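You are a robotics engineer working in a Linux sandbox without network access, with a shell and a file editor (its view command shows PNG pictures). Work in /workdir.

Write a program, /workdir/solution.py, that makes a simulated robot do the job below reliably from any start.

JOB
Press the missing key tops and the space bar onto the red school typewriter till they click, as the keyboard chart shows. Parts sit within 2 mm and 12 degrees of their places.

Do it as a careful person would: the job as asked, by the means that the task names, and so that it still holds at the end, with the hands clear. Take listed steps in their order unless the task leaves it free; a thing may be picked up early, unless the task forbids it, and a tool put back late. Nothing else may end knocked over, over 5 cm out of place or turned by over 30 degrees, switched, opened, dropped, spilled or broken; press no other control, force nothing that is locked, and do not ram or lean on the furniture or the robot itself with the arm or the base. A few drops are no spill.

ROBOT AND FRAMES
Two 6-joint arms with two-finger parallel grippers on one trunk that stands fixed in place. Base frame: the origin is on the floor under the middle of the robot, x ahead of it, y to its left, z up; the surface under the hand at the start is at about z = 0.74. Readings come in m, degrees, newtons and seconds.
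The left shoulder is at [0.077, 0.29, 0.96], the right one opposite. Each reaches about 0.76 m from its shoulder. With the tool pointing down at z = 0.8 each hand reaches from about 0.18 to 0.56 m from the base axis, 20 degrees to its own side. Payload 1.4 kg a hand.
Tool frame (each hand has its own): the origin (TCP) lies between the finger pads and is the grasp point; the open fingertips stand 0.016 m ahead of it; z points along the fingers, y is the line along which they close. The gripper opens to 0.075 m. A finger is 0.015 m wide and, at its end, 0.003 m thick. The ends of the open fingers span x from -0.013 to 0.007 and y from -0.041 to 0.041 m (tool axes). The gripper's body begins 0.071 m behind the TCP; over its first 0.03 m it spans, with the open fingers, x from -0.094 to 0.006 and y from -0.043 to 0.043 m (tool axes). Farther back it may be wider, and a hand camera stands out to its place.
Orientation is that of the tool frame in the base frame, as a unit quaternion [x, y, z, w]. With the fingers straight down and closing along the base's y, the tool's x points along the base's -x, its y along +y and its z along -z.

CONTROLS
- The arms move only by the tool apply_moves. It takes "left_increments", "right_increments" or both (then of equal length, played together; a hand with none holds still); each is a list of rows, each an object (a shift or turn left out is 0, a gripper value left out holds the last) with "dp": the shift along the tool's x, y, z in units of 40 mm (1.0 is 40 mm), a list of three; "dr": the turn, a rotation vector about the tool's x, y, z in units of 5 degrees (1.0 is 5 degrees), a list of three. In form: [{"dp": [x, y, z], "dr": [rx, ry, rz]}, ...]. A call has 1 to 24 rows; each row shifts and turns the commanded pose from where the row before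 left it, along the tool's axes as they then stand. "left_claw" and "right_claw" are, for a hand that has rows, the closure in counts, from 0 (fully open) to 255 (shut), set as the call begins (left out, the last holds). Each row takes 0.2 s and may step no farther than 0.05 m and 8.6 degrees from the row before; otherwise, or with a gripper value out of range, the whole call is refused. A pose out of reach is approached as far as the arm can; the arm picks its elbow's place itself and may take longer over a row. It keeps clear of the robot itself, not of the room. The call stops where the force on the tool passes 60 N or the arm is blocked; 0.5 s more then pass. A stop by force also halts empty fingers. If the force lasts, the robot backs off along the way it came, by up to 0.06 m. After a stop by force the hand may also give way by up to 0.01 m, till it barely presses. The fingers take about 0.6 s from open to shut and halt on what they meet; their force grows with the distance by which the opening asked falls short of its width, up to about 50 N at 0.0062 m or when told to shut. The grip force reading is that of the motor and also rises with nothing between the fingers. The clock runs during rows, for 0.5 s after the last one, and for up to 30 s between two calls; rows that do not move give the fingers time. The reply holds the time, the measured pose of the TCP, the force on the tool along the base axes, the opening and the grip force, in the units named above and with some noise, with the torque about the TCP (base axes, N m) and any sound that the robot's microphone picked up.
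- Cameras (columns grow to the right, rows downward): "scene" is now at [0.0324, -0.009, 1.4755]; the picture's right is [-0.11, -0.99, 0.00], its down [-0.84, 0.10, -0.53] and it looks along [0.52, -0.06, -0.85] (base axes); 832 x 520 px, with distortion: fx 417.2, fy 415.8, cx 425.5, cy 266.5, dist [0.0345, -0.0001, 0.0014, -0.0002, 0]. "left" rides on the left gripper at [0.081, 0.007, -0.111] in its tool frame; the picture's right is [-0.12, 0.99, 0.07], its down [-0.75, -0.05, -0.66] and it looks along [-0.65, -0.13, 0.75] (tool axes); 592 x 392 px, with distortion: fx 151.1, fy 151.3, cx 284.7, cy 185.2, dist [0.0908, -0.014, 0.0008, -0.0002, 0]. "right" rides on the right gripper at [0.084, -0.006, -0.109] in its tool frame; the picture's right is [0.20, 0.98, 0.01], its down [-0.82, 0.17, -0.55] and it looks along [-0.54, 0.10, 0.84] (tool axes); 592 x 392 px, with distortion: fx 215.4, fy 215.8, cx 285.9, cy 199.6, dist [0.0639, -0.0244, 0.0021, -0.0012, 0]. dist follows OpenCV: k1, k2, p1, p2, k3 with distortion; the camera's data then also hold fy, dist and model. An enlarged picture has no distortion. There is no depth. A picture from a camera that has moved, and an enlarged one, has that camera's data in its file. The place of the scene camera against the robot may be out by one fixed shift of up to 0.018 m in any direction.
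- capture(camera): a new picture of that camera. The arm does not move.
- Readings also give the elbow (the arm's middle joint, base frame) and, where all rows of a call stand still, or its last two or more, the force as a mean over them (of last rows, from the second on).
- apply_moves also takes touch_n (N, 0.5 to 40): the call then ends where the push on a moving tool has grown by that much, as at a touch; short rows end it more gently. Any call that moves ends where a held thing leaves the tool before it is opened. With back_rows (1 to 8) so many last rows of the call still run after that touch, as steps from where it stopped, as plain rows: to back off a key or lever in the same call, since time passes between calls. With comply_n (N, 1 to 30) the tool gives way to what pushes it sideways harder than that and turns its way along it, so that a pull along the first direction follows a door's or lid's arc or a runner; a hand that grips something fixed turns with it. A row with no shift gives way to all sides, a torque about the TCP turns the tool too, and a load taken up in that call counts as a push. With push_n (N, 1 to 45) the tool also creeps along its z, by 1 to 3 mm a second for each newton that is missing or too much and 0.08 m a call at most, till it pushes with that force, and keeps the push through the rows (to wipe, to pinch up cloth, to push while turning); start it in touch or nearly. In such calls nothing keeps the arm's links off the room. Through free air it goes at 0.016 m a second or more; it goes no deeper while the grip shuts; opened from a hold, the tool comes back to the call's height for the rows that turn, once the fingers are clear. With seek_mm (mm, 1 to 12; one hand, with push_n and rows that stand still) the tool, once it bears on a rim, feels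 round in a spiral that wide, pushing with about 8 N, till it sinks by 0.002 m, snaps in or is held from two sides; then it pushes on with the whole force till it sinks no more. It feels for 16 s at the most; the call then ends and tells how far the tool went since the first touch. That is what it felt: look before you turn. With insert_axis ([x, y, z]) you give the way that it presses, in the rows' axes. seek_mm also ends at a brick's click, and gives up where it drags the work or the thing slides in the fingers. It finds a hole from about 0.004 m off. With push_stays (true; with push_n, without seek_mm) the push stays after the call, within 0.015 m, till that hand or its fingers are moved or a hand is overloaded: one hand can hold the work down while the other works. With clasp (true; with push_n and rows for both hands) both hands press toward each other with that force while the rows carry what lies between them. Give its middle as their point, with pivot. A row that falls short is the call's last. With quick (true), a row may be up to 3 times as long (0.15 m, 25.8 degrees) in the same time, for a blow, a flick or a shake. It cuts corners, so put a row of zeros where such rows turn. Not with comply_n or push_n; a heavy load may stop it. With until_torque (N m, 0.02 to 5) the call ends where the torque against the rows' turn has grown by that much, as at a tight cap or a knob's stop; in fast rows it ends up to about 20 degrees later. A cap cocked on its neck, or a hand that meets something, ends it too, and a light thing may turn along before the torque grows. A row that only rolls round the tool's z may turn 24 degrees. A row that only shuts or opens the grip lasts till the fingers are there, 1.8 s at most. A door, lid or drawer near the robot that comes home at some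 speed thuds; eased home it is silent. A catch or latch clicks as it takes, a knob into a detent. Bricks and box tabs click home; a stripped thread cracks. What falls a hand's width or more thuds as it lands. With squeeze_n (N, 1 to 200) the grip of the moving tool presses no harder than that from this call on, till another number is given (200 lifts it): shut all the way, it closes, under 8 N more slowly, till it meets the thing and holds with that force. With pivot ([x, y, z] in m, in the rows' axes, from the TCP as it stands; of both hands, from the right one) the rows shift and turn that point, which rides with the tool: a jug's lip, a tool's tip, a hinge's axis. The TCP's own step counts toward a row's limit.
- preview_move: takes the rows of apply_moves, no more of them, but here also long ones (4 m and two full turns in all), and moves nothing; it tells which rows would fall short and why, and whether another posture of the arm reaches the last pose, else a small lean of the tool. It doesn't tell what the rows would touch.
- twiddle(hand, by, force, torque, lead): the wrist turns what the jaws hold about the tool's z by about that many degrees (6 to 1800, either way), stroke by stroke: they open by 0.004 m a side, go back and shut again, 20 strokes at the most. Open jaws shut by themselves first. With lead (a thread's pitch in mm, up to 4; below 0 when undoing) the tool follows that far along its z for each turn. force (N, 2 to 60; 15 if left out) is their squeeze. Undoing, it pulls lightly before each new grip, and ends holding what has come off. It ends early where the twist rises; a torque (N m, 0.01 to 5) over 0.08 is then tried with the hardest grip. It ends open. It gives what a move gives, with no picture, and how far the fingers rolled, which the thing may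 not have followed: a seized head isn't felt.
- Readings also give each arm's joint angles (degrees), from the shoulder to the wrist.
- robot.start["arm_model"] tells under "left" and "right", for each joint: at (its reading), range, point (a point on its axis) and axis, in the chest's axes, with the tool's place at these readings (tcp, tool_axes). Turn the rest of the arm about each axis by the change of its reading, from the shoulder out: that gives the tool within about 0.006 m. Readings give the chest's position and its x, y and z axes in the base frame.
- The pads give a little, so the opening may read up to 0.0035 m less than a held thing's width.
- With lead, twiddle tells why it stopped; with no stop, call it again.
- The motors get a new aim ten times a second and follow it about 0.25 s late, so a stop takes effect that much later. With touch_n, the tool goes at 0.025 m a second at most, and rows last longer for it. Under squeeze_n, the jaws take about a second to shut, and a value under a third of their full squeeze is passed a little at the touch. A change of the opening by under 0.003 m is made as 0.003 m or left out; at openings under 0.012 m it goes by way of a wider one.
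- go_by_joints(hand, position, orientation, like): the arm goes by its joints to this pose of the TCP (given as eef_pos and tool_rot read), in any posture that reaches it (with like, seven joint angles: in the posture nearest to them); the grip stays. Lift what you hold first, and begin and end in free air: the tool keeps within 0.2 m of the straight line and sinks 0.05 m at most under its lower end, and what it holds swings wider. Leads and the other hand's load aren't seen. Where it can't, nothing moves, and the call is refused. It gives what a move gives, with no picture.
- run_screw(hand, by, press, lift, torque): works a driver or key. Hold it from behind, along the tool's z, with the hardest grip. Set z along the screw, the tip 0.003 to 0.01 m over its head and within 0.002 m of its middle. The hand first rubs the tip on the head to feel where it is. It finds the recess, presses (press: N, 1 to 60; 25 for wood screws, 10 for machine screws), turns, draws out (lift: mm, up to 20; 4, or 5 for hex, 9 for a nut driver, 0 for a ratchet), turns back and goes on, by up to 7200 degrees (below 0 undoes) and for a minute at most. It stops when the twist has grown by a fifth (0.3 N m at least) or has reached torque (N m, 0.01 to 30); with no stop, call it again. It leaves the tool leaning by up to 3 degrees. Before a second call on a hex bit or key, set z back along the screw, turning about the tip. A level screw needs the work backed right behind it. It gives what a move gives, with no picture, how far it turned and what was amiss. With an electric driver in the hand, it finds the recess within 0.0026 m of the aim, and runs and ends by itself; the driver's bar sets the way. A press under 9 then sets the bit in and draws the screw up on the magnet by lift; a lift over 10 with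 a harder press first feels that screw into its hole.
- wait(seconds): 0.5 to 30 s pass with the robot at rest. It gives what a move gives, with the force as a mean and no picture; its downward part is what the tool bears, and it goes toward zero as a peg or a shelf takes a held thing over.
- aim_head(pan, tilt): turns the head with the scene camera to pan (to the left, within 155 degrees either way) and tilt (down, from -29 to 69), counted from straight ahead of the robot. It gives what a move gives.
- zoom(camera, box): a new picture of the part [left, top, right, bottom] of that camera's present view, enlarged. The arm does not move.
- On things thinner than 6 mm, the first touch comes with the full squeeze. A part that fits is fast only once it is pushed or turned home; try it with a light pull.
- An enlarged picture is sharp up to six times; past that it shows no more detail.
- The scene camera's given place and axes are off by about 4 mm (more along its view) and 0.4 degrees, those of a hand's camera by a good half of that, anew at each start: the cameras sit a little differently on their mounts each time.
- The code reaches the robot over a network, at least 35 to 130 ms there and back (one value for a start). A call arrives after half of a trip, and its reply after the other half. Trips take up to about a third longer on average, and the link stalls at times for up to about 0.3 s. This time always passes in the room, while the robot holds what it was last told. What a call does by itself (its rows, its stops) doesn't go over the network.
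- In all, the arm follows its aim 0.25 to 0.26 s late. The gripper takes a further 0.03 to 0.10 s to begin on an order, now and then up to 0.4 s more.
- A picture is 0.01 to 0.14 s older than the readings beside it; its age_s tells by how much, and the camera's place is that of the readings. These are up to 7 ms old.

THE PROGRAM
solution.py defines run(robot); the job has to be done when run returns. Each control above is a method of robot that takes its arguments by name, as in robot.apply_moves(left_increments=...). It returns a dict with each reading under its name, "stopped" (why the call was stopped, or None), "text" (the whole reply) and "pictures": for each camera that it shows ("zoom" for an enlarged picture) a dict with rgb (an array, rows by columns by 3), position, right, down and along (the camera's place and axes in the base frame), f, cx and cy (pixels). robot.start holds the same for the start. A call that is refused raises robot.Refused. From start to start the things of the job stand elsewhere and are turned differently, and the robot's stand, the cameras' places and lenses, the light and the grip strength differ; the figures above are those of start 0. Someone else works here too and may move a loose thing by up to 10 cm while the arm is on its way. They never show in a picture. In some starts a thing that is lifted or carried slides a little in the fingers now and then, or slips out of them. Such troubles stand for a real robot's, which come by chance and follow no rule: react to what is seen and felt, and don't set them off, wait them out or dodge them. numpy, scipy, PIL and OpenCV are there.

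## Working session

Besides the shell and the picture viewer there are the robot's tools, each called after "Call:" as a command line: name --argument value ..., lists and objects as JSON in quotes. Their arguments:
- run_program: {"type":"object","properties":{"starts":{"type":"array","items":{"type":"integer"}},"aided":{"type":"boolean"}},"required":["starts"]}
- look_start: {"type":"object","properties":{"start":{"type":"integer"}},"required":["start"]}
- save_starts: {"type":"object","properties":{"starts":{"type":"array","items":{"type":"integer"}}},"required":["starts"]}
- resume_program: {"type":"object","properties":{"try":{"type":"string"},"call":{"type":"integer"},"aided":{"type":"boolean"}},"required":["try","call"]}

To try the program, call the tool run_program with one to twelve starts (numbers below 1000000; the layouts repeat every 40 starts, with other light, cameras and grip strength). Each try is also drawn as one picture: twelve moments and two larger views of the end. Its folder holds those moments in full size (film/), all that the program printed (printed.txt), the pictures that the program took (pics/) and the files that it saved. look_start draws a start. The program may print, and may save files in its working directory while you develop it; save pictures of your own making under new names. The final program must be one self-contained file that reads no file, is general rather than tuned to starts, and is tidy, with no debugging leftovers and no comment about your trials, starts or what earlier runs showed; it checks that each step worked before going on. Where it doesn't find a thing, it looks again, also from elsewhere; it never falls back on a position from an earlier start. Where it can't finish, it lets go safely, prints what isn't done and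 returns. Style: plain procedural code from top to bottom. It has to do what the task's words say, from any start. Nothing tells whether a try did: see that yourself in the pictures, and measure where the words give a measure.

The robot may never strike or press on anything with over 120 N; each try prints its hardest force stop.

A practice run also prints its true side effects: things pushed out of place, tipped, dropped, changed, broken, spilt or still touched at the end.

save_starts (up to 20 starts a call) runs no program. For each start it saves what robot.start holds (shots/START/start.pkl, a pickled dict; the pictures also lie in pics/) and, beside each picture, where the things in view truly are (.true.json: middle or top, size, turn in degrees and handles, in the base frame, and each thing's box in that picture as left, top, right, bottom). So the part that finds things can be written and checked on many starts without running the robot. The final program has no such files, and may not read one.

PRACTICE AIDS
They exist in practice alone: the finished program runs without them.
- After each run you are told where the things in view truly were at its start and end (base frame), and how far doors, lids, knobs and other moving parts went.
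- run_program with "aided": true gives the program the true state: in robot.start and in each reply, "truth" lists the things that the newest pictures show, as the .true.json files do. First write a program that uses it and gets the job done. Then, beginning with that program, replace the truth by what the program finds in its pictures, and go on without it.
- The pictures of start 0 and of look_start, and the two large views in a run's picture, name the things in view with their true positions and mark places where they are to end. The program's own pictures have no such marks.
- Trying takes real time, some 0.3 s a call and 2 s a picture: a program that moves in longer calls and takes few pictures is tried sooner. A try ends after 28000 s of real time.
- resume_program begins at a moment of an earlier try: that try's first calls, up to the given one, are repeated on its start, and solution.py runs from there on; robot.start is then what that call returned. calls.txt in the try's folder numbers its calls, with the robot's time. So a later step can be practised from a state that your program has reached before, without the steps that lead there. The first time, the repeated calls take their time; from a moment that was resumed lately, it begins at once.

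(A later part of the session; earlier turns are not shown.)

```bash
cd /workdir/dev && cat p3.py p4.py
```

```text
# ---------------------------------------------------------------- finding the things

def note(job, *words):  #D
    job.log.write("%6.1f %s\n" % (job.now["clock"], " ".join(str(np.round(w, 2)) if isinstance(w, (float, np.ndarray)) else str(w) for w in words))); job.log.flush()  #D
def snap(job, hand, point, sharpness):
    """An enlarged picture of a point, with so many pixels to the millimetre there."""
    lens = job.robot.start["pictures"][hand]
    eye = tool_pose(job, hand) @ job.mounts[hand]
    x, y, depth = apply(inv(eye), point)
    depth = max(depth, 40)
    whole = np.array(lens["rgb"].shape[1::-1])
    half = whole / 2 / np.clip(sharpness * depth / lens["f"], 1.1, 6)
    middle = np.clip(np.array([x, y]) / depth * lens["f"] + [lens["cx"], lens["cy"]], half, whole - half)
    box = np.round([*(middle - half), *(middle + half)]).astype(int).tolist()
    reply = job.robot.zoom(camera=hand, box=box)
    job.sounds.append(str(reply.get("heard") or ""))
    job.shots += 1; job.truth = reply.get("truth"); pickle.dump(dict(n=job.shots, hand=hand, eye=eye, tool=tool_pose(job, hand), size=job.size, truth=job.truth), job.dump); job.dump.flush()  #D
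    reply.get("heard") and note(job, "  ! heard", reply["heard"])  #D
    return make_view(reply["pictures"]["zoom"], eye)


def frame_of(job, thing, hand):
    """The pose of a thing, scaled to its size. Each arm reads its own pose a little off, so each has its own."""
    return thing.seen.get(hand, thing.level) @ scaled(job.size)


def remember(thing, hand, pose):
    pose = rigid(pose)
    if hand in thing.seen and norm(pose[:3, 3] - thing.seen[hand][:3, 3]) > 25:
        thing.seen.clear()
    thing.seen[hand] = pose
    thing.level = shift(*apply(pose, thing.middle)) @ turn(z=yaw_of(pose)) @ shift(*-thing.middle)


def parts_on(job, thing):
    return [part for part in job.parts if part.on is thing]


def locate_thing(job, view, thing, pose, centre, searches):
    parts = parts_on(job, thing)
    marks = thing.marks + [(part.name, part.place) for part in parts if part.name in GLYPHS]
    hidden = thing.unread or any(part.name == "space bar" for part in parts)
    for radii in searches:
        found = locate(view, pose, marks, centre, radii, thing.back, hidden)
        if found is not None:
            return found
    return None


def look(job, hand, thing, centre=None, radii=FAR, zoom=1.0):
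    """Measure a thing's pose anew, most exactly at the point centre of it. Returns the view, or None."""
    centre = thing.middle if centre is None else centre
    pose = frame_of(job, thing, hand)
    view = snap(job, hand, apply(pose, 0.6 * centre + 0.4 * thing.middle), zoom * thing.sharpness)
    pose = locate_thing(job, view, thing, pose, centre, (NEAR, FAR) if radii is NEAR else (FAR, WIDE))
    pickle.dump(dict(n=job.shots, prior=frame_of(job, thing, hand), pose=pose, centre=centre, back=thing.back, parts=[(p.name, p.place) for p in parts_on(job, thing)]), job.dump)  #D
    job.info = ("#%d" % job.shots, locate.info, None if pose is None else (apply(inv(frame_of(job, thing, hand)) @ pose, centre) - centre).round(1).tolist())  #D
    if pose is None:
        note(job, "  LOST", *job.info)  #D
        return None
    remember(thing, hand, pose)
    return view


def new_keyboard():
    return SimpleNamespace(spot=spot_keyboard, marks=places_in(FITTED_ROWS), middle=np.array([5.0, -65.0, 57.0]),
                           back=None, unread=False, sharpness=3.0, seen={}, level=None, slid=np.zeros(3))


def new_rack():
    return SimpleNamespace(spot=spot_rack, marks=label_marks(), middle=np.array([0.0, -10.0, -8.0]),
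                           back=BOARD_BACKS[0], unread=True, sharpness=2.1, seen={}, level=None, slid=np.zeros(3))


def recognise(job, hand, view, aim, thing):
    """Search a view round the point aim for a thing, and confirm it by a closer look."""
    pose = thing.spot(view, aim, job.size)
    note(job, "spot #%d" % job.shots, thing.spot.__name__, spot.score)  #D
    if pose is not None:
        view = snap(job, hand, apply(pose, thing.middle), 0.75 * thing.sharpness)
        pose = locate_thing(job, view, thing, pose, thing.middle, (FAR, WIDE))
    if pose is not None:
        remember(thing, hand, pose)
        note(job, "found #%d" % job.shots, locate.info, thing.level[:3, 3], yaw_of(thing.level))  #D
    return pose is not None


def overlook(job, hand, thing):
    """Look at a thing from well above, where the fingers hide nothing of it; if need be from several places."""
    middle = apply(frame_of(job, thing, hand), thing.middle)
    bearing = bearing_of(middle - shoulder_of(hand))
    swing, lean, farther = np.mgrid[-45:46:15, 0:60:5, 0:121:20].reshape(3, -1)
    poses = shift(*middle) @ attitude(bearing + swing, lean) @ [shift(20 - 1.2 * way, 0, -200 - way) for way in farther]
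    facing = np.cos(np.radians(bearing + swing - yaw_of(thing.level) - 90))
    steepness = bearing_of((inv(thing.level) @ poses @ job.mounts[hand])[:, 1:3, 3] - thing.middle[1:])
    reach = reach_margin(hand, poses)
    room = np.minimum(reach, 30) + 5 * np.minimum(reach, 10) + np.minimum(clearance(job, hand, poses), 60)
    _, down, depth = carried(inv(poses @ job.mounts[hand]), middle[None])[:, 0].T
    lens = job.robot.start["pictures"][hand]
    in_picture = np.minimum(lens["cy"] + lens["f"] * down / depth, 40)
    merit = room + 5 * facing - abs(lean - 20) / 5 - farther / 6 + 6 * np.minimum(steepness, 65) + 2 * in_picture
    make_room(job, hand)
    for _ in range(3):
        pose = poses[merit.argmax()]
        travel(job, hand, pose)
        views = (look(job, hand, thing, thing.middle + (aside, 0, 0), zoom=0.75) for aside in (0, 70, -70))
        view = next(filter(None, views), None)
        if view is None and recognise(job, hand, snap(job, hand, middle, 1.2), middle, thing):
            view = look(job, hand, thing, zoom=0.75)
        if view:
            note(job, " overlook", hand, *job.info)  #D
            return view
        merit += np.minimum(norm((poses - pose)[:, :3, 3], axis=1), 90)
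    raise Setback("lost from sight")


def read_rack(job, hand, rack, sights):
    """Read which part sits on which peg, and which way round. Glare may hide a letter in one of the sights."""
    keys = [part for part in job.parts if part.name in GLYPHS and (part.on is None or part.on is rack)]
    keys.sort(key=lambda part: HANDS[hand] * part.seat[0, 3])
    scores = np.max([[[[match_glyph(view, pose @ shift(*peg) @ turn(z=yaw), part.name, 4)[0] - yaw / 3000 - i / 1e4
                        for yaw in (0, 180)] for peg in PEGS] for i, part in enumerate(keys)]
                     for view, pose in sights], axis=0)
    for part in keys:
        part.on = None
    for i, k in zip(*linear_sum_assignment(-np.maximum(scores.max(axis=2), 0.7))):
        if scores[i, k].max() > 0.78:
            keys[i].on, keys[i].place = rack, shift(*PEGS[k]) @ turn(z=180 * scores[i, k].argmax())
        scores[i, k].max() < 0.88 and note(job, "  peg", k, keys[i].name, scores[i, k])  #D
    rack.unread = False


def find_bar(job, hand, rack, view):
    """The rack that holds the space bar has the longer board."""
    edges = outline_clues(view, frame_of(job, rack, hand), board_corners(BOARD_BACKS[1]), view.warmth, 0.1, 1.5, 4)
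    note(job, "  bar", sum(78 < clue[0][1] for clue in edges))  #D
    if sum(clue[0][1] > 78 for clue in edges) >= 4:
        rack.back = BOARD_BACKS[1]
        job.parts[0].on, job.parts[0].place = rack, shift(*BAR_PEGS)


def survey(job):
    """Look over the table from above, from more and more places, till the keyboard and both racks are found."""
    outlooks = [(320, 260, 985, -10, 2), (420, 150, 985, -25, 12), (300, 400, 985, 25, 5),
                (600, 130, 1020, -18, 40), (520, 80, 985, -25, 20), (200, 470, 985, 60, 0)]
    for (x, y, z, heading, lean), hand in product(outlooks, HANDS):
        side = HANDS[hand]
        if job.keyboard and len(job.racks) == 2:
            return
        if job.keyboard and (x > 450 or norm(job.keyboard.level[:2, 3] - (x, side * y)) > 750):
            continue
        make_room(job, hand)
        travel(job, hand, shift(x, side * y, z) @ attitude(side * heading, lean), width=0)
        for ahead, aside in ((10, 40), (170, 50), (170, -200), (310, -170), (20, -190), (-80, 30), (0, 190)):
            aim = apply(shift(x, side * y, 770) @ turn(z=side * heading), (ahead, side * aside, 0))
            wants_rack = len(job.racks) < 2 and all(norm(rack.level[:3, 3] - aim) > 320 for rack in job.racks)
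            wants_keyboard = job.keyboard is None and (abs(aim[1]) < 200 or x != outlooks[0][0])
            if not (wants_rack or wants_keyboard):
                continue
            view = snap(job, hand, aim, 1.7)
            keyboard, rack = new_keyboard(), new_rack()
            if wants_keyboard and recognise(job, hand, view, aim, keyboard):
                job.keyboard = keyboard
            if wants_rack and recognise(job, hand, view, aim, rack):
                if all(norm(rack.level[:3, 3] - other.level[:3, 3]) > 140 for other in job.racks):
                    job.racks.append(rack)
            if job.keyboard and len(job.racks) == 2:
                return
    raise Setback("the typewriter and its two racks were not all found")


def calibrate(job, hand):
    """Learn where the fingertips are as the camera sees things: sight them, then touch a rack's board with them."""
    rack = max(job.racks, key=lambda rack: HANDS[hand] * rack.level[1, 3])
    stances = product([np.array([x, y, BOARD_TOP]) for y in (15, -25) for x in (-23.8, 23.8)],
                      [attitude(90, lean) @ shift(*-np.array(FINGERTIP)) for lean in (15, 25, 8, 35)])
    lane, tips = max(stances, key=lambda stance: ease(job, hand, rack, shift(*stance[0]), stance[1], 75))
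    sights = [(overlook(job, hand, rack), frame_of(job, rack, hand))]
    find_bar(job, hand, rack, sights[0][0])
    face = shift(*FINGERTIP) @ turn(y=90) @ turn(z=-90)
    matches = []
    for height in (75, 40, 12):
        read_rack(job, hand, rack, sights)
        sights.append((approach(job, hand, rack, shift(*lane), tips, height, width=0), frame_of(job, rack, hand)))
        pose = tool_pose(job, hand) @ face
        matches.append(match_glyph(snap(job, hand, pose[:3, 3], 8), pose, "fingertips", 12))
        note(job, "sight #%d" % job.shots, *matches[-1])  #D
    score, offset = max(matches, key=lambda match: match[0])
    if score < 0.8:
        raise Setback("the fingertips were not seen")
    ray, offset = unit(FINGERTIP - job.mounts[hand][:3, 3]), face[:3, :3] @ offset
    job.mounts[hand] = shift(*ray * (ray @ offset) - offset) @ job.mounts[hand]
    ray, lowest = apply(inv(job.mounts[hand]), FINGERTIP), np.inf
    for _ in range(6):
        push(job, hand, rack, 6)
        look_closely(job, hand, rack, shift(*lane))
        camera = inv(frame_of(job, rack, hand)) @ tool_pose(job, hand) @ job.mounts[hand]
        sunk, lowest = lowest - apply(camera, ray)[2], apply(camera, ray)[2]
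        note(job, "touch", lowest - BOARD_TOP, job.now[hand + "_force"], *job.info)  #D
        if sunk < 0.7:
            break
    ratio = (camera[2, 3] - BOARD_TOP) / (camera[2, 3] - lowest)
    note(job, "ratio", "%.4f" % ratio, "gives %.4f" % (job.size / ratio))  #D
    job.mounts[hand] = job.mounts[hand] @ shift(*ray * (1 - ratio))
    move(job, hand, shift(z=60) @ tool_pose(job, hand), 20)
    return ratio


def calibrate_both(job):
    """What both cameras misjudge alike is the size of the things."""
    for hand in HANDS:
        if hand not in job.ratios:
            job.ratios[hand] = calibrate(job, hand)
    ratio = np.mean(list(job.ratios.values()))
    job.size /= ratio
    for hand, mount in job.mounts.items():
        job.mounts[hand] = mount @ shift(*apply(inv(mount), FINGERTIP) * (1 - 1 / ratio))
    note(job, "size %.4f" % job.size)  #D


# ---------------------------------------------------------------- choosing hands and grips

def grip_pose(quarter, lean, depth=5.3, ahead=None):
    """The tool in the frame of a part that it holds by the top, across its width or, at quarter +-90, its depth."""
    ahead = np.interp(lean, (0, 25), (-5, -2)) if ahead is None else ahead
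    return turn(z=90 + quarter) @ shift(ahead, 0, -depth) @ attitude(0, lean) @ shift(*-np.array(FINGERTIP))


def blindness(part, quarter):
    """The cost of a hand that points along the keyboard from its end, and so hides most of it from the camera."""
    return max(part.seat[0, 3] * np.sin(np.radians(quarter)) - 40, 0) / 4


def grips_for(part):
    """(cost, grip). From the front the hand has to lean, for its fingers to clear the row of keys behind."""
    grips = [(8 + abs(lean - 10) / 3 + blindness(part, quarter), grip_pose(quarter, lean))
             for quarter in (90, -90) for lean in range(0, 36, 5)]
    if part.name == "space bar":
        return grips + [(cost + 18, shift(-32 * grip[1, 1]) @ grip) for cost, grip in grips]
    return grips + [(abs(lean - 28) * 0.8, grip_pose(0, lean)) for lean in range(24, 41, 4)]


def presses_for(part):
    """(cost, pose of the shut fingers). The wrist is soft: at a lean far from 13, a press shoves the typewriter away."""
    stances = [(quarter, lean, 0.6) for quarter in (60, -60, 90, -90) for lean in range(5, 41, 4)]
    stances += [(0, lean, -1.1) for lean in range(24 if part.name in GLYPHS else 8, 41, 4)]
    return [((lean - 13) ** 2 / 12 + 12 * (quarter != 0) + abs(quarter) / 30 + blindness(part, quarter),
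             grip_pose(quarter, lean, 0, ahead)) for quarter, lean, ahead in stances]


def ease(job, hand, thing, place, grips, height=30):
    """How much room the arm has to work at a place, and so high above it, with a grip or an array of them."""
    poses = rigid(frame_of(job, thing, hand) @ place) @ grips
    margins = [reach_margin(hand, poses), reach_margin(hand, shift(z=height) @ poses), 8 + 3 * clearance(job, hand, poses)]
    return np.minimum(np.min(margins, axis=0), 35)


def best_hold(job, part, options, source, targets):
    """The hand and the grip, of (cost, grip) options, that best reach source and a target, each (thing, place)."""
    costs, grips = (np.array(column) for column in zip(*options))
    holds = []
    for hand, target in product(HANDS, targets):
        room = np.minimum(ease(job, hand, *source, grips), ease(job, hand, *target, grips))
        merit = room + 2 * np.minimum(room, 14) - costs + 3 * (hand == job.working)
        for failed in part.failed:
            merit -= 10 * (hand == failed.hand) * (norm((grips - failed.grip)[:, :3, :3], axis=(1, 2)) < 0.3)
        best = (merit - 1000 * (room < 3)).argmax()
        holds.append(SimpleNamespace(room=room[best], merit=merit[best], hand=hand, grip=grips[best], target=target))
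    return max(holds, key=lambda hold: (hold.room >= 3, hold.merit))


def plan_press(job, part):
    return best_hold(job, part, presses_for(part), (job.keyboard, part.seat), [(job.keyboard, part.seat)])


def seats_of(job, part):
    return [(job.keyboard, part.seat @ turn(z=yaw)) for yaw in ((0, 180) if part.name == "space bar" else (0,))]


def at_seat(job, part):
    return part.on is job.keyboard and norm(part.place[:3, 3] - part.seat[:3, 3]) < 1


def parts_near(job, place, span):
    """The parts on the keyboard that sit on a stem, or within a span of it in its row."""
    return [part for part in parts_on(job, job.keyboard) if norm((part.place - place)[:2, 3] * (1, 3)) < span]


def direct_carry(job, part, source):
    return best_hold(job, part, grips_for(part), source, seats_of(job, part))


def lone_stems(job, parts):
    """The seats of these parts that are bare, with room for the fingers on both sides."""
    return [(job.keyboard, part.seat) for part in parts
            if part.name in list("ZXCVBNSDFGHJK") and not parts_near(job, part.seat, 25)]


def bare_pegs(job, racks):
    return [(rack, shift(*peg)) for rack in racks for peg in PEGS
            if all(norm(part.place[:2, 3] - peg[:2]) > 25 for part in parts_on(job, rack))]


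def carry_via(job, part, stops):
    """The best carry to a stop, (thing, place), from which the part can later go on to its seat."""
    plans = [SimpleNamespace(room=-np.inf, merit=-np.inf)]
    for stop in stops:
        first = best_hold(job, part, grips_for(part), (part.on, part.place), [stop])
        second = direct_carry(job, part, stop)
        first.room, first.merit = min(first.room, second.room), min(first.merit, second.merit) - 8
        plans.append(first)
    return max(plans, key=lambda plan: plan.merit)


def plan_carry(job, part):
    """Straight to the part's seat if one hand can do that, else to a later key's stem, for the other hand to go on."""
    plan = direct_carry(job, part, (part.on, part.place))
    if part.name in GLYPHS and plan.room < (3 if part.on is job.keyboard else 12):
        return max(plan, carry_via(job, part, lone_stems(job, job.parts[part.rank + 1:])), key=lambda plan: plan.merit)
    return plan
```

```bash
cd /workdir/dev && cat p5.py p7.py
```

```text
# ---------------------------------------------------------------- picking and pressing

def above(job, hand, thing, place, grip, height):
    return rigid(frame_of(job, thing, hand) @ place) @ shift(z=height) @ grip


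def deviation(job, hand, thing, place, grip):
    """The pose, relative to a place, of a part held with this grip."""
    return inv(rigid(frame_of(job, thing, hand) @ place)) @ tool_pose(job, hand) @ inv(grip)


def lift(job, hand, thing, height, stride=7, **options):
    move(job, hand, shift(*height * unit(frame_of(job, thing, hand)[:3, 2])) @ tool_pose(job, hand), stride, **options)


def approach(job, hand, thing, place, grip, height, width=None):
    """Travel to a height above a place on a thing, and look at it from there."""
    if hand not in thing.seen:
        overlook(job, hand, thing)
    for _ in range(4):
        travel(job, hand, above(job, hand, thing, place, grip, height), width)
        view = look(job, hand, thing, place[:3, 3])
        view and note(job, " approach", height, *job.info)  #D
        if view is None:
            overlook(job, hand, thing)
        elif norm(deviation(job, hand, thing, place, grip)[:2, 3]) < 25:
            return view
    raise Setback("lost from sight")


def descend(job, hand, thing, place, grip, heights):
    """Come down on a place by stages, correcting the way wherever the thing's marks are in view, till something bears."""
    for height in heights:
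        look(job, hand, thing, zoom=0.75)
        move(job, hand, above(job, hand, thing, place, grip, height), 5)
        if job.now["stopped"] or job.now[hand + "_force"][2] > 10:
            note(job, " blocked at", height, job.now[hand + "_force"])  #D
            return


def look_closely(job, hand, thing, place):
    view = look(job, hand, thing, place[:3, 3], NEAR)
    if view is None:
        raise Setback("lost from sight")
    return view


def align(job, hand, thing, place, grip, height, tolerance, width=None):
    """Correct by looking till a part held with this grip would be straight above a place.

    Each correction comes in from the same side, so that the joints' friction and play stay the same.
    """
    for attempt in range(8):
        goal = above(job, hand, thing, place, grip, height)
        aside = unit(np.cross([0, 0, 1], goal[:3, 3] - shoulder_of(hand)))
        detour = shift(*2.5 * aside + [0, 0, 5]) @ goal
        follow(job, hand, line(tool_pose(job, hand), detour, 10) + [detour] + line(detour, goal, 3), width)
        view = look_closely(job, hand, thing, place)
        off = shift(z=-height) @ deviation(job, hand, thing, place, grip)
        note(job, " align", height, off[:3, 3], turn_of(off), *job.info, "m1 a%d" % attempt)  #D
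        if (abs(np.append(off[:3, 3], turn_of(off))) < np.array(tolerance) * (1 + attempt / 8)).all():
            return view
        if off[2, 3] > 2 and job.now[hand + "_force"][2] > 9:
            note(job, " blocked", job.now[hand + "_force"])  #D
            break
    raise Setback("the hand could not be brought to its place")


def width_in(job, part, grip):
    return job.size * abs(grip[:2, 1]) @ part.size[:2]


def rise_of(pose, eye, offset):
    """How far a letter stands above a pose, from the offset by which it shows there."""
    eye = apply(inv(pose), eye)
    return eye[2] * (1 - norm(eye[:2]) / norm((eye - offset)[:2]))


def inspect(job, hand, part, view):
    """How far a key stands above its place. Glare may hide its letter, so look from three sides before giving it up."""
    for aside in (0, 30, -60):
        if aside:
            move(job, hand, shift(z=12) @ tool_pose(job, hand) @ shift(y=aside))
            view = look_closely(job, hand, part.on, part.place)
        pose = frame_of(job, part.on, hand) @ part.place
        score, offset = match_glyph(view, pose, part.name, 4)
        note(job, " inspect #%d" % job.shots, score, offset, rise_of(pose, view.eye, offset))  #D
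        if score > 0.7:
            face = rectify(view.rgb, view.matrix @ pose @ shift(*offset) @ shift(z=-3), 10, 12, 0.5)
            part.tint = np.median(chroma(face), axis=(0, 1))
            return rise_of(pose, view.eye, offset)
    part.on, part.place = None, pose
    raise Setback("it is no longer in its place")


def pick(job, hand, part, grip):
    """Take a part from where it sits. Returns the tool's pose in the part's frame."""
    thing, place, width = part.on, part.place, width_in(job, part, grip)
    spare = 7 if thing is job.keyboard else 11
    view = approach(job, hand, thing, place, grip, 35, width + spare)
    if part.name in GLYPHS:
        inspect(job, hand, part, view)
    align(job, hand, thing, place, grip, 9, (spare / 4.4, spare / 4.4, 3, 3, 3, 3))
    align(job, hand, thing, place, grip, 0, (0.8, 0.8, 0.6, 2, 2, 2))
    play(job, hand, [{}] * 6, 0, squeeze_n=6)
    job.now["stopped"] and note(job, job.now["text"])  #D
    if abs(opening(job, hand) - width) > 1.2 or look(job, hand, thing, place[:3, 3], NEAR) is None:
        note(job, " opening", opening(job, hand))  #D
        play(job, hand, [{}] * 4, width + spare)
        raise Setback("the fingers did not close on it")
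    part.on, part.clicked = hand, False
    held = inv(tool_pose(job, hand)) @ rigid(frame_of(job, thing, hand) @ place)
    note(job, " gripped", opening(job, hand), width, job.now[hand + "_grip_force"], held[:3, 3], turn_of(held @ grip), *job.info)  #D
    squared = turn(y=turn_of(held @ grip)[1]) @ inv(grip)
    squared[:3, 3] = held[:3, 3] * [1, 0, 1]
    lift(job, hand, thing, 35, 5, width=0, squeeze_n=12 if part.name in GLYPHS else 20)
    return inv(squared)


def check_hold(job, hand, part, grip):
    """The grip, corrected by how far the part has slid up or down in the fingers."""
    if part.name not in GLYPHS:
        return grip
    pose = tool_pose(job, hand) @ inv(grip) @ scaled(job.size)
    view = snap(job, hand, pose[:3, 3], 8)
    pickle.dump(dict(n=job.shots, held=pose, name=part.name), job.dump)  #D
    score, offset = match_glyph(view, pose, part.name, 9)
    note(job, " held #%d" % job.shots, opening(job, hand), job.now[hand + "_grip_force"], score, offset)  #D
    if score < 0.55 or abs(offset @ grip[:3, 1]) > 1.5:
        return grip
    return shift(z=-rise_of(pose, view.eye, offset)) @ grip


def listen(job, part):
    """A snap tells that a part went home. After a pop, it and its neighbours have to be pressed again."""
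    heard = " ".join(job.sounds)
    job.sounds.clear()
    if "pop" in heard:
        for other in parts_near(job, part.place, 70):
            other.clicked = other.pressed = False
    elif "snap" in heard and at_seat(job, part):
        part.clicked = True


def release(job, hand, part, thing, place):
    part.on, part.place = thing, place
    play(job, hand, [{}] * 4, opening(job, hand) + 4.5)
    note(job, " released", job.now[hand + "_force"], opening(job, hand))  #D
    lift(job, hand, thing, 22, 4)


def set_down(job, hand, part, grip, thing, place):
    """Lower a held part till its stem is in the socket, and let it go there.

    The camera cannot tell how the part has shifted along the line of sight, so that is where the hand feels for the stem.
    """
    tolerance = (0.7, 0.7, 1.2, 2, 2, 2) if part.name in GLYPHS else (0.7, 0.7, 1.2, 2, 0.7, 0.5)
    aim, deep = (2.2, 3.2) if part.name in GLYPHS else (0.6, 2.3)
    job.sounds.clear()
    approach(job, hand, thing, place, grip, 45)
    grip = check_hold(job, hand, part, grip)
    align(job, hand, thing, place, grip, 16, (2.5, 2.5, 3, 3, 3, 3))
    sight = unit((grip @ job.mounts[hand])[:3, 3])
    for slide in (0, 0, 1.5, -1.5, 3, -3):
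        align(job, hand, thing, place, shift(*slide * sight) @ grip, 8.5, tolerance)
        grip = check_hold(job, hand, part, grip)
        trial = shift(*slide * sight) @ grip
        for _ in range(2):
            move(job, hand, above(job, hand, thing, place, trial, aim), 2)
            look_closely(job, hand, thing, place)
            off = deviation(job, hand, thing, place, trial)
            note(job, " lower", slide, off[:3, 3], turn_of(off), job.now[hand + "_force"], *job.info)  #D
            if off[2, 3] < deep:
                release(job, hand, part, thing, place)
                listen(job, part)
                return
        lift(job, hand, thing, 9)
    raise Setback("its socket did not find the stem")


def push(job, hand, thing, force):
    down = -unit(frame_of(job, thing, hand)[:3, 2]) @ tool_pose(job, hand)[:3, :3]
    play(job, hand, [{}] * 8, push_n=force, insert_axis=down.tolist())


def touch_middle(job, hand, part, tips):
    """Set the fingertips on a part's middle, for a press beside it would jam the part. Returns how high they stop."""
    drift = np.zeros(2)
    for _ in range(3):
        align(job, hand, job.keyboard, part.seat, shift(*-drift) @ tips, 6, (1.1, 1.1, 3, 4, 4, 4))
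        push(job, hand, job.keyboard, 8)
        seen = look(job, hand, job.keyboard, part.seat[:3, 3], NEAR)
        off = deviation(job, hand, job.keyboard, part.seat, tips)[:3, 3] * bool(seen)
        note(job, " touched", off, job.now[hand + "_force"], *job.info)  #D
        listen(job, part)
        if part.clicked or abs(off[2]) > 3.5 or norm(off[:2]) < 1.5 + norm(drift) / 2:
            return off[2]
        drift += 0.7 * off[:2]
        lift(job, hand, job.keyboard, 14)
    raise Setback("the fingertips could not be set on its middle")


def press_home(job, hand, part, tips):
    """Press a part that sits on its stem with the shut fingertips, harder and harder, till it clicks."""
    keyboard, lettered = job.keyboard, part.name in GLYPHS
    view = approach(job, hand, keyboard, part.seat, tips, 22, width=0)
    if lettered:
        part.clicked = inspect(job, hand, part, view) < (0.8 if part.clicked else 0.4)
    if not part.clicked:
        height = touch_middle(job, hand, part, tips)
        for force in (20, 30, 40, 45):
            if part.clicked or abs(height) > 3.5:
                break
            push(job, hand, keyboard, force)
            listen(job, part)
            note(job, " pushed", deviation(job, hand, keyboard, part.seat, tips)[:3, 3], job.now[hand + "_force"], force)  #D
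        lift(job, hand, keyboard, 12 + force, 10)
        listen(job, part)
        if abs(height) > 3.5:
            part.on, part.place = (keyboard, part.seat @ shift(z=height)) if height > 0 else (None, tool_pose(job, hand))
            raise Setback("it does not sit on its stem")
        move(job, hand, above(job, hand, keyboard, part.seat, tips, 22))
        if lettered:
            part.clicked = inspect(job, hand, part, look_closely(job, hand, keyboard, part.seat)) < (0.8 if part.clicked else 0.4)
    note(job, " SEATED", part.name.split()[-1], part.clicked)  #D
    part.pressed = part.clicked
    if not part.pressed:
        raise Setback("it did not click")


# ---------------------------------------------------------------- getting back a key that fell

def fixtures(job, thing):
    """What stands on a thing, as boxes in its frame: (colour, middle, half size)."""
    tops = [(part.name, part.place[:3, 3], part.size) for part in parts_on(job, thing)]
    if thing is job.keyboard:
        tops += [(name, place[:3, 3], KEY_SIZE if colour_of(name) != IVORY else PART_SIZES["SHIFT"])
                 for name, place in places_in(FITTED_ROWS + PLAIN_ROWS)]
        stems = [part.seat[:3, 3] for part in job.parts[1:]]
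    else:
        tops.append(("label", (0, LABEL_Y, LABEL_Z), (70, 14, 1)))
        stems = PEGS
    boxes = [(colour_of(name), top, size) for name, top, size in tops]
    boxes += [(None, np.add(stem, (0, 0, PEG_TOP)), (3, 6, 12)) for stem in stems]
    return [(colour, np.subtract(top, (0, 0, size[2] / 2)), np.divide(size, 2)) for colour, top, size in boxes]


def stray_colour(job, hand, part, view, depth):
    """A picture of where there is a key-sized patch of a key's colour that no other key accounts for."""
    likeness = np.exp(-(norm(chroma(cv2.GaussianBlur(view.rgb, (0, 0), 1)) - part.tint, axis=2)
                        / (0.02 + 0.3 * norm(part.tint))) ** 2)
    for thing in [job.keyboard] + job.racks:
        matrix = view.matrix @ frame_of(job, thing, hand)
        for colour, middle, half in fixtures(job, thing):
            if colour == colour_of(part.name) and apply(matrix, middle + CUBE * half)[:, 2].min() > 30:
                cv2.fillConvexPoly(likeness, cv2.convexHull(np.int32(project(matrix, middle + CUBE * (half + 1)))), 0)
    near, around = (cv2.GaussianBlur(likeness, (0, 0), spread * view.focal / depth) for spread in (3.5, 10))
    return np.maximum(near - around, 0)


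def seek(job, hand, part, aim, distance, extent):
    """Look for a key from three sides, round the point aim. Returns the nearest thing, and the key's middle in its frame."""
    things = sorted([job.keyboard] + job.racks, key=lambda thing: norm(apply(thing.level, thing.middle) - aim))
    thing, seen = things[0], []
    aim = apply(inv(frame_of(job, thing, hand)), aim)
    bearing = bearing_of(apply(thing.level, aim) - shoulder_of(hand)) - yaw_of(thing.level)
    for swing in (-35, 0, 35):
        stances = attitude(bearing + swing, np.arange(0, 60, 5)) @ shift(0, 0, -distance)
        stance = stances[np.minimum(ease(job, hand, thing, shift(*aim), stances, 0), 20).argmax()]
        travel(job, hand, above(job, hand, thing, shift(*aim), stance, 0), width=0)
        for other in things[:2]:
            look(job, hand, other, zoom=0.75)
        pose = frame_of(job, thing, hand)
        view = snap(job, hand, apply(pose, aim), 190 / (extent + 30))
        seen.append((view.matrix @ pose, stray_colour(job, hand, part, view, apply(view.matrix @ pose, aim)[2])))
    floor = 0 if thing is job.keyboard else BOARD_BOTTOM
    for span, step in ((extent, 3), (4, 0.5)):
        offsets = np.arange(-span, span + step, step)
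        heights = [z for z in aim[2] + offsets if floor + 2 < z < floor + 120]
        points = np.stack(np.meshgrid(aim[0] + offsets, aim[1] + offsets, heights), axis=-1).reshape(len(offsets), -1, 3)
        scores = np.cbrt(np.prod([cv2.remap(layer, np.float32(project(matrix, points)), None, cv2.INTER_LINEAR) + 0.01
                                  for matrix, layer in seen], axis=0))
        aim = points.reshape(-1, 3)[scores.argmax()]
    note(job, " seek #%d" % job.shots, scores.max().item(), aim, apply(thing.level @ scaled(job.size), aim), *[(t["centre"], t["yaw"], t["tilt"]) for t in job.truth or [] if " %s key" % part.name.lower() in " " + t["name"]])  #D
    if scores.max() < 0.15:
        raise Setback("it fell and was not found")
    return thing, aim


def freest_pinch(job, hand, thing, middle):
    """The way to pinch a key, however it lies, that keeps the fingers farthest from what stands round it."""
    quarters, leans = np.mgrid[0:360:15, 5:46:10].reshape(2, -1)
    grips = np.array([grip_pose(quarter, lean, 3.5, -5) for quarter, lean in zip(quarters, leans)])
    fingers = carried(grips, np.array(list(product((-8, -1, 6), (-11, 11), (15, 8, 0))), float)) + middle
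    gaps = np.min([(abs(fingers - centre) - half).max(axis=2).min(axis=1) for _, centre, half in fixtures(job, thing)], axis=0)
    room = ease(job, hand, thing, shift(*middle), grips)
    return grips[np.argmax(room + 9 * np.minimum(room, 8) + 12 * np.minimum(gaps, 4) - leans / 3)]


def pinch(job, hand, part, thing, middle, grip):
    travel(job, hand, above(job, hand, thing, shift(*middle), grip, 30), 20)
    descend(job, hand, thing, shift(*middle), grip, (20, 12, 4, 0))
    play(job, hand, [{}] * 6, 0, squeeze_n=6)
    snap(job, hand, tool_pose(job, hand)[:3, 3], 4); note(job, " pinched #%d" % job.shots, opening(job, hand), deviation(job, hand, thing, shift(*middle), grip)[:3, 3], job.now[hand + "_force"])  #D
    if not 8 < opening(job, hand) < 19:
        play(job, hand, [{}] * 4, 20)
        raise Setback("it fell and could not be picked up")
    part.on = hand
    lift(job, hand, thing, 30, 5, width=0, squeeze_n=12)


def lay_down(job, hand, part, rack, middle, grip):
    approach(job, hand, rack, shift(*middle), grip, 35)
    descend(job, hand, rack, shift(*middle), grip, (15, 4, 0))
    part.on, part.place = None, frame_of(job, rack, hand) @ shift(*middle)
    play(job, hand, [{}] * 4, opening(job, hand) + 7)
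    lift(job, hand, rack, 30, 4)


def find_lie(job, hand, part, rack, middle):
    """The pose of a key that lies on a rack's board, from its letter and its socket as they show from three sides."""
    bearing = bearing_of(apply(rack.level, middle) - shoulder_of(hand)) - yaw_of(rack.level)
    sights = []
    for swing in (-55, 0, 55):
        stances = attitude(bearing + swing * np.array([1, 1, 0.6, 0.3]), (22, 35, 35, 40)) @ shift(0, 0, -50)
        stance = stances[np.minimum(ease(job, hand, rack, shift(*middle), stances, 0), 15).argmax()]
        travel(job, hand, above(job, hand, rack, shift(*middle), stance, 0), width=0)
        look(job, hand, rack, middle)
        sights.append((snap(job, hand, apply(frame_of(job, rack, hand), middle), 6), frame_of(job, rack, hand)))
    faces = [(part.name, shift(z=5)), ("socket", turn(y=180) @ shift(z=5))]
    rests = [turn(x=angle) for angle in (0, 90, 180, -90)] + [turn(y=angle) for angle in (90, -90)]
    lies = [shift(*middle[:2], BOARD_TOP + abs(rest[2, :3]) @ part.size / 2) @ turn(z=yaw) @ rest
            for rest in rests for yaw in range(0, 360, 10)]
    for radius in (9, 3, 3):
        results = []
        for lie in lies:
            merit, drift = 1e-6, np.zeros(3)
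            for (view, pose), (glyph, face) in product(sights, faces):
                ray = unit(apply(inv(pose @ lie @ face), view.eye))
                if ray[2] > 0.3:
                    score, offset = match_glyph(view, pose @ lie @ face, glyph, radius)
                    offset, ray = np.array([offset, ray]) @ (lie @ face)[:3, :3].T
                    weight = max(score - 0.6, 0) ** 3
                    merit, drift = merit + weight, drift + weight * (offset - ray * offset[2] / ray[2])
            results.append((merit, shift(*drift / merit) @ lie))
        merit, best = max(results, key=lambda result: result[0])
        lies = [best @ turn(*yaw * best[2, :3]) for yaw in range(-12, 13, 2)]
    note(job, " lie #%d" % job.shots, np.cbrt(merit) + 0.6, best[:3, 3] - middle, best[:3, 2], yaw_of(rack.level @ best), *[(t["yaw"], t["tilt"]) for t in job.truth or [] if " %s key" % part.name.lower() in " " + t["name"]])  #D
    if merit < 0.15 ** 3:
        raise Setback("it fell, and how it lies could not be made out")
    return best


def plan_tipping(job, hand, rack, lie, cell):
    """How to take a lying key, and how to put it down in a cell, so that it lands upright or is next easiest to right."""
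    edge = lie[:3, abs(lie[2, :3]).argmin()]
    takes, puts = (attitude(*np.meshgrid(headings, (-26, -18, 0, 20, 36, 44))).reshape(-1, 4, 4) @ shift(-2.5, 0, -14)
                   for headings in (bearing_of(edge) + np.arange(0, 360, 90), np.arange(0, 360, 15)))
    room = np.minimum.outer(ease(job, hand, rack, shift(*lie[:3, 3]), takes), ease(job, hand, rack, shift(*cell), puts))
    tops = (puts @ inv(takes)[:, None] @ lie)[..., :3, 2]
    tilt = np.degrees(np.arccos(tops[..., 2].clip(-1, 1)))
    away = unit(cell - apply(inv(rack.level), shoulder_of(hand)))
    cost = np.where(tilt < 35, tilt, 120 + abs(tilt - 90) + 40 * tops @ (away + 0.7 * lie[:3, 2])) - room / 2 - 20 * np.minimum(room, 10)
    take, put = np.unravel_index(cost.argmin(), cost.shape)
    return takes[take], puts[put]


def recover(job, part):
    """Bring a key that fell, or sits askew in the fingers, to a rack's board, and tip it there till it is upright."""
    note(job, "FETCH", part.name, part.place[:3, 3])  #D
    hand = part.on or max(HANDS, key=lambda hand: 120 * (hand == part.hand) - norm(part.place[:3, 3] - shoulder_of(hand)))
    make_room(job, hand)
    if part.on is None:
        part.searches += 1
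        astray = apply(turn(z=100 * part.searches), (110 * (part.searches % 5 != 1), 0, 0))
        thing, middle = seek(job, hand, part, np.append(part.place[:2, 3], 760) + astray, 170, 130)
        thing, middle = seek(job, hand, part, apply(frame_of(job, thing, hand), middle), 75, 24)
        part.place, part.searches = frame_of(job, thing, hand) @ shift(*middle), 0
        pinch(job, hand, part, thing, middle, freest_pinch(job, hand, thing, middle))
    cells = [(rack, np.array([x, y, BOARD_TOP + 7.5])) for rack in job.racks for x in (-23.8, 23.8) for y in (-20.8, 20.8)]
    rack, cell = max(cells, key=lambda cell: -norm(apply(cell[0].level, cell[1]) - shoulder_of(hand)).clip(min=330)
                     - 25 * sum(norm(other.place[:2, 3] - cell[1][:2]) < 40 for other in parts_on(job, cell[0])))
    lay_down(job, hand, part, rack, cell, freest_pinch(job, hand, rack, cell))
    for _ in range(8):
        lie = find_lie(job, hand, part, rack, cell)
        if lie[2, 2] > 0.9:
            part.on, part.place = rack, lie @ shift(z=5)
            return
        take, put = plan_tipping(job, hand, rack, lie, cell)
        pinch(job, hand, part, rack, lie[:3, 3], take)
        lay_down(job, hand, part, rack, cell, put)
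    raise Setback("it fell and could not be set upright")
```

```bash
cd /workdir/dev && cat p9.py; cat ed.py; cat sm.py
```

```text
# ---------------------------------------------------------------- the job

def begin(robot):
    """A part is on a thing, at a place in its frame; or in a hand; or on nothing, near a place in the base frame."""
    parts = [SimpleNamespace(name=name, rank=rank, size=PART_SIZES.get(name, KEY_SIZE), tint=chroma(colour_of(name)),
                             seat=seat, on=None, place=None, hand=None, clicked=False, pressed=False,
                             tries=0, searches=0, failed=[], trouble="it was not found")
             for rank, (name, seat) in enumerate(places_in(MISSING_ROWS))]
    job = SimpleNamespace(robot=robot, now=robot.start, parts=parts, keyboard=None, racks=[], size=0.97,
                          mounts={}, ratios={}, working=None, sounds=[])
    job.log = open("log.txt", "w"); job.dump = open("dump.pkl", "wb"); job.shots = 0  #D
    for hand in HANDS:
        picture = robot.start["pictures"][hand]
        eye = shift(*1000 * np.array(picture["position"]))
        axes = np.transpose([picture["right"], picture["down"], picture["along"]])
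        eye[:3, :3] = Rotation.from_matrix(axes).as_matrix()
        job.mounts[hand] = inv(tool_pose(job, hand)) @ eye
    return job


def attempt(job, step, *arguments):
    """Run a step. If it doesn't work out, raise the hands off the work and return what went wrong."""
    try:
        step(job, *arguments)
        return None
    except (Setback, job.robot.Refused) as setback:
        note(job, "SETBACK", setback)  #D
        for hand in HANDS:
            if tool_pose(job, hand)[2, 3] < 870:
                with suppress(Setback):
                    move(job, hand, shift(z=35) @ tool_pose(job, hand), 5)
        return str(setback)


DROPS = {1: 0.5, 3: 0.95, 5: 0.4, 7: 0.15, 8: 0.6, 11: 1.0, 14: 0.8, 16: 0.3} if 0 else {}  #D
def drop(job, hold, part, grip, share):  #D
    way = plan_way(job, hold.hand, tool_pose(job, hold.hand), above(job, hold.hand, *hold.target, grip, 30), 12)  #D
    way = [pose for a, b in zip(way, way[1:]) if not np.allclose(a, b) for pose in line(a, b, 45)]  #D
    follow(job, hold.hand, way[:max(1, int(share * len(way)))])  #D
    part.on, part.place = None, tool_pose(job, hold.hand)  #D
    play(job, hold.hand, [{}] * 4, 30)  #D
    raise Setback("practice drop")  #D
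def advance(job, part, plan=None):
    """Carry a part as planned, or else on toward its seat, or press it home if it is there."""
    if part.on in [None, *HANDS]:
        recover(job, part)
        return
    if part.name == "space bar" and np.any(plan_pull(job, 9)):
        slide_rack(job, part.on, plan_pull(job, 9))
    source = part.on, part.place
    hold = plan or (plan_press(job, part) if at_seat(job, part) else plan_carry(job, part))
    note(job, "PRESS" if at_seat(job, part) else "PART", part.name, hold.hand, hold.room, yaw_of(hold.grip) - 90, np.degrees(np.arcsin(-hold.grip[2, 0])), hold.target[1][:2, 3], time.process_time())  #D
    if hold.room < 3 and part.on is not job.keyboard and job.parts[0].pressed and norm(part.on.slid) > 15:
        slide_rack(job, part.on, -part.on.slid)
    if hold.room < 3:
        raise Setback("it is out of reach")
    make_room(job, hold.hand)
    part.hand = hold.hand
    part.failed.append(hold)
    if hold.hand not in job.keyboard.seen:
        overlook(job, hold.hand, job.keyboard)
    elif at_seat(job, part):
        press_home(job, hold.hand, part, hold.grip)
    elif hold.target[0] is job.keyboard and any(other is not part for other in parts_near(job, hold.target[1], 5)):
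        raise Setback("its stem is taken")
    else:
        grip = pick(job, hold.hand, part, hold.grip)
        if not job.keyboard.slid.any() and abs(job.keyboard.level[1, 3]) < 300 and DROPS.get(part.rank) and hold.target[0] is job.keyboard: drop(job, hold, part, grip, DROPS.pop(part.rank))  #D
        for target in [hold.target] * 2 + [source] * 3 * (part.name not in GLYPHS):
            if part.on == hold.hand:
                part.trouble = attempt(job, set_down, hold.hand, part, grip, *target) or part.trouble
        if part.on is not hold.target[0]:
            return
    part.failed.pop()


def errand(job, part):
    """A carry that a key needs before its turn, or None.

    It leaves its peg if that is wanted as a handle. It changes racks, by way of a stem, if no stem to change hands on
    will be left at its turn.
    """
    if part.name not in GLYPHS or part.on is None or at_seat(job, part):
        return None
    bar_waits = np.any(plan_pull(job, 9))
    pegs = [] if bar_waits else bare_pegs(job, job.racks)
    if part.on is job.keyboard:
        plan = carry_via(job, part, pegs)
    elif any(not at_seat(job, other) for other in parts_on(job, job.keyboard)):
        return None
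    elif (bar_waits and part.on is job.parts[0].on and np.allclose(part.place[:3, 3], PEGS[7])
          or plan_carry(job, part).room < 10 and any(direct_carry(job, part, peg).room > 14 for peg in pegs)):
        plan = carry_via(job, part, lone_stems(job, [other for other in job.parts[-9:] if other is not part]))
    else:
        return None
    return plan if plan.room > 9 else None


def fit_parts(job, tries):
    """Fill each row from the right: between two fitted keys the fingers would have no room to let go."""
    while job.parts[0].on not in list(HANDS):
        if sum(part.pressed for part in job.parts) >= LIMIT: break  #D
        waiting = [part for part in job.parts if part.place is not None and not part.pressed and part.tries < tries]
        strays = [part for part in waiting if part.on in [None, *HANDS]]
        waiting = [part for part in waiting if part.on not in [None, *HANDS]]
        strays = sorted((part for part in strays if part.name in GLYPHS), key=lambda part: part.on is None)
        if strays:
            part, plan = strays[0], None
        elif waiting and not any(part.on in list(HANDS) for part in job.parts):
            errands = ((part, errand(job, part)) for part in waiting[1:] if waiting[0].on is not job.keyboard)
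            part, plan = next((entry for entry in errands if entry[1]), (waiting[0], None))
        else:
            return
        part.tries += 1
        part.trouble = attempt(job, advance, part, plan) or part.trouble


def run(robot):
    cv2.setNumThreads(1)
    job = begin(robot)
    for _ in range(3):
        trouble = attempt(job, survey) or attempt(job, calibrate_both)
        if not trouble:
            break
    if not trouble:
        slide_typewriter(job)
        fit_parts(job, 14)
        for rack, _ in product(job.racks, range(3)):
            if norm(rack.slid) > 35:
                attempt(job, slide_rack, rack, -rack.slid)
    for hand in HANDS:
        attempt(job, park, hand)
    for part in job.parts:
        if not part.pressed:
            if LIMIT < 19: print(trouble); break  #D
            print(f"Not fitted: {part.name} ({trouble or part.trouble})")
import re
def sub(f,a,b):
    s=open(f).read();assert s.count(a)==1,(f,a,s.count(a));open(f,'w').write(s.replace(a,b))
def func(f,name,new):
    s=open(f).read();m=re.search(r'^def %s\(.*?(?=^\n\n|\Z)'%name,s,re.S|re.M);assert m,name
    open(f,'w').write(s[:m.start()]+(new.strip('\n')+'\n' if new.strip() else '')+s[m.end()+(0 if new.strip() else 2):])
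import sys,re,glob
for run in sys.argv[1:]:
  for d in sorted(glob.glob('/workdir/runs/%s/log.txt'%run)):
    t=open(d).read();ok=0;fs=[];out=[];seq=[]
    for b in re.split(r'\n(?= *[\d.]+ (?:PART|PRESS|STROKES|FETCH))',t)[1:]:
        m=re.match(r' *([\d.]+) (PART|PRESS) (space bar|\S+) (\S)\S+ (\S+) (\S+) (\S+)',b)
        snd=re.findall(r"heard'?:? '?([a-z, ]+)",b);sb=re.findall(r'SETBACK (.*)',b);ns=re.findall(r'#(\d+)',b) or ['?']
        if not m:
            if sb or 'FETCH' in b: out.append('  '+b.strip()[:22]+' #%s-%s '%(ns[0],ns[-1])+' '.join(re.findall(r'(?:seek|lie) #\d+ (\S+)',b))+' '+'; '.join(sb))
            continue
        low=re.findall(r'lower (\S+) \[ *(\S+) +(\S+) +(\S+?) *\]',b);pu=re.findall(r'pushed .* (\d+)\n',b+'\n');ins=re.findall(r'inspect #\d+ (\S+) .* (\S+)\n',b+'\n')
        if m[2]=='PRESS' and 'SEATED' in b: fs.append(pu[-1] if pu else '8' if 'touched' in b else '-')
        if 'gripped' in b: seq.append(m[3][:2]+('' if abs(float(m[6]))<1 else "'"))
        if sb==['practice drop'] or not sb and 'pop' not in snd and len(low)<=2 and 'limit' not in b and all(float(i[0])>.7 for i in ins): continue
        o='  %s %s %s %s q%.0f l%.0f #%s-%s '%(m[1],m[2],m[3],m[4],float(m[6]),float(m[7]),ns[0],ns[-1])+' '.join([*re.findall(r'opening (\S+)',b)[:1],*['%s:%.1f'%(x[0],float(x[3])) for x in low],*re.findall(r'limit at \d+',b)[:1],','.join(snd),*sb,*['i%s/%s'%i for i in ins]])
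        if len(out)<9 and (not out or o.split()[1:4]!=out[-1].split()[1:4]): out.append(o)
    print('==',d.split('/')[-2],*re.findall(r'\d size (\S+)\n',t),'drags',t.count(' at handle'),' '.join(seq),'|',' '.join('%sx%d'%(f,fs.count(f)) for f in sorted(set(fs))));out and print('\n'.join(out))
```

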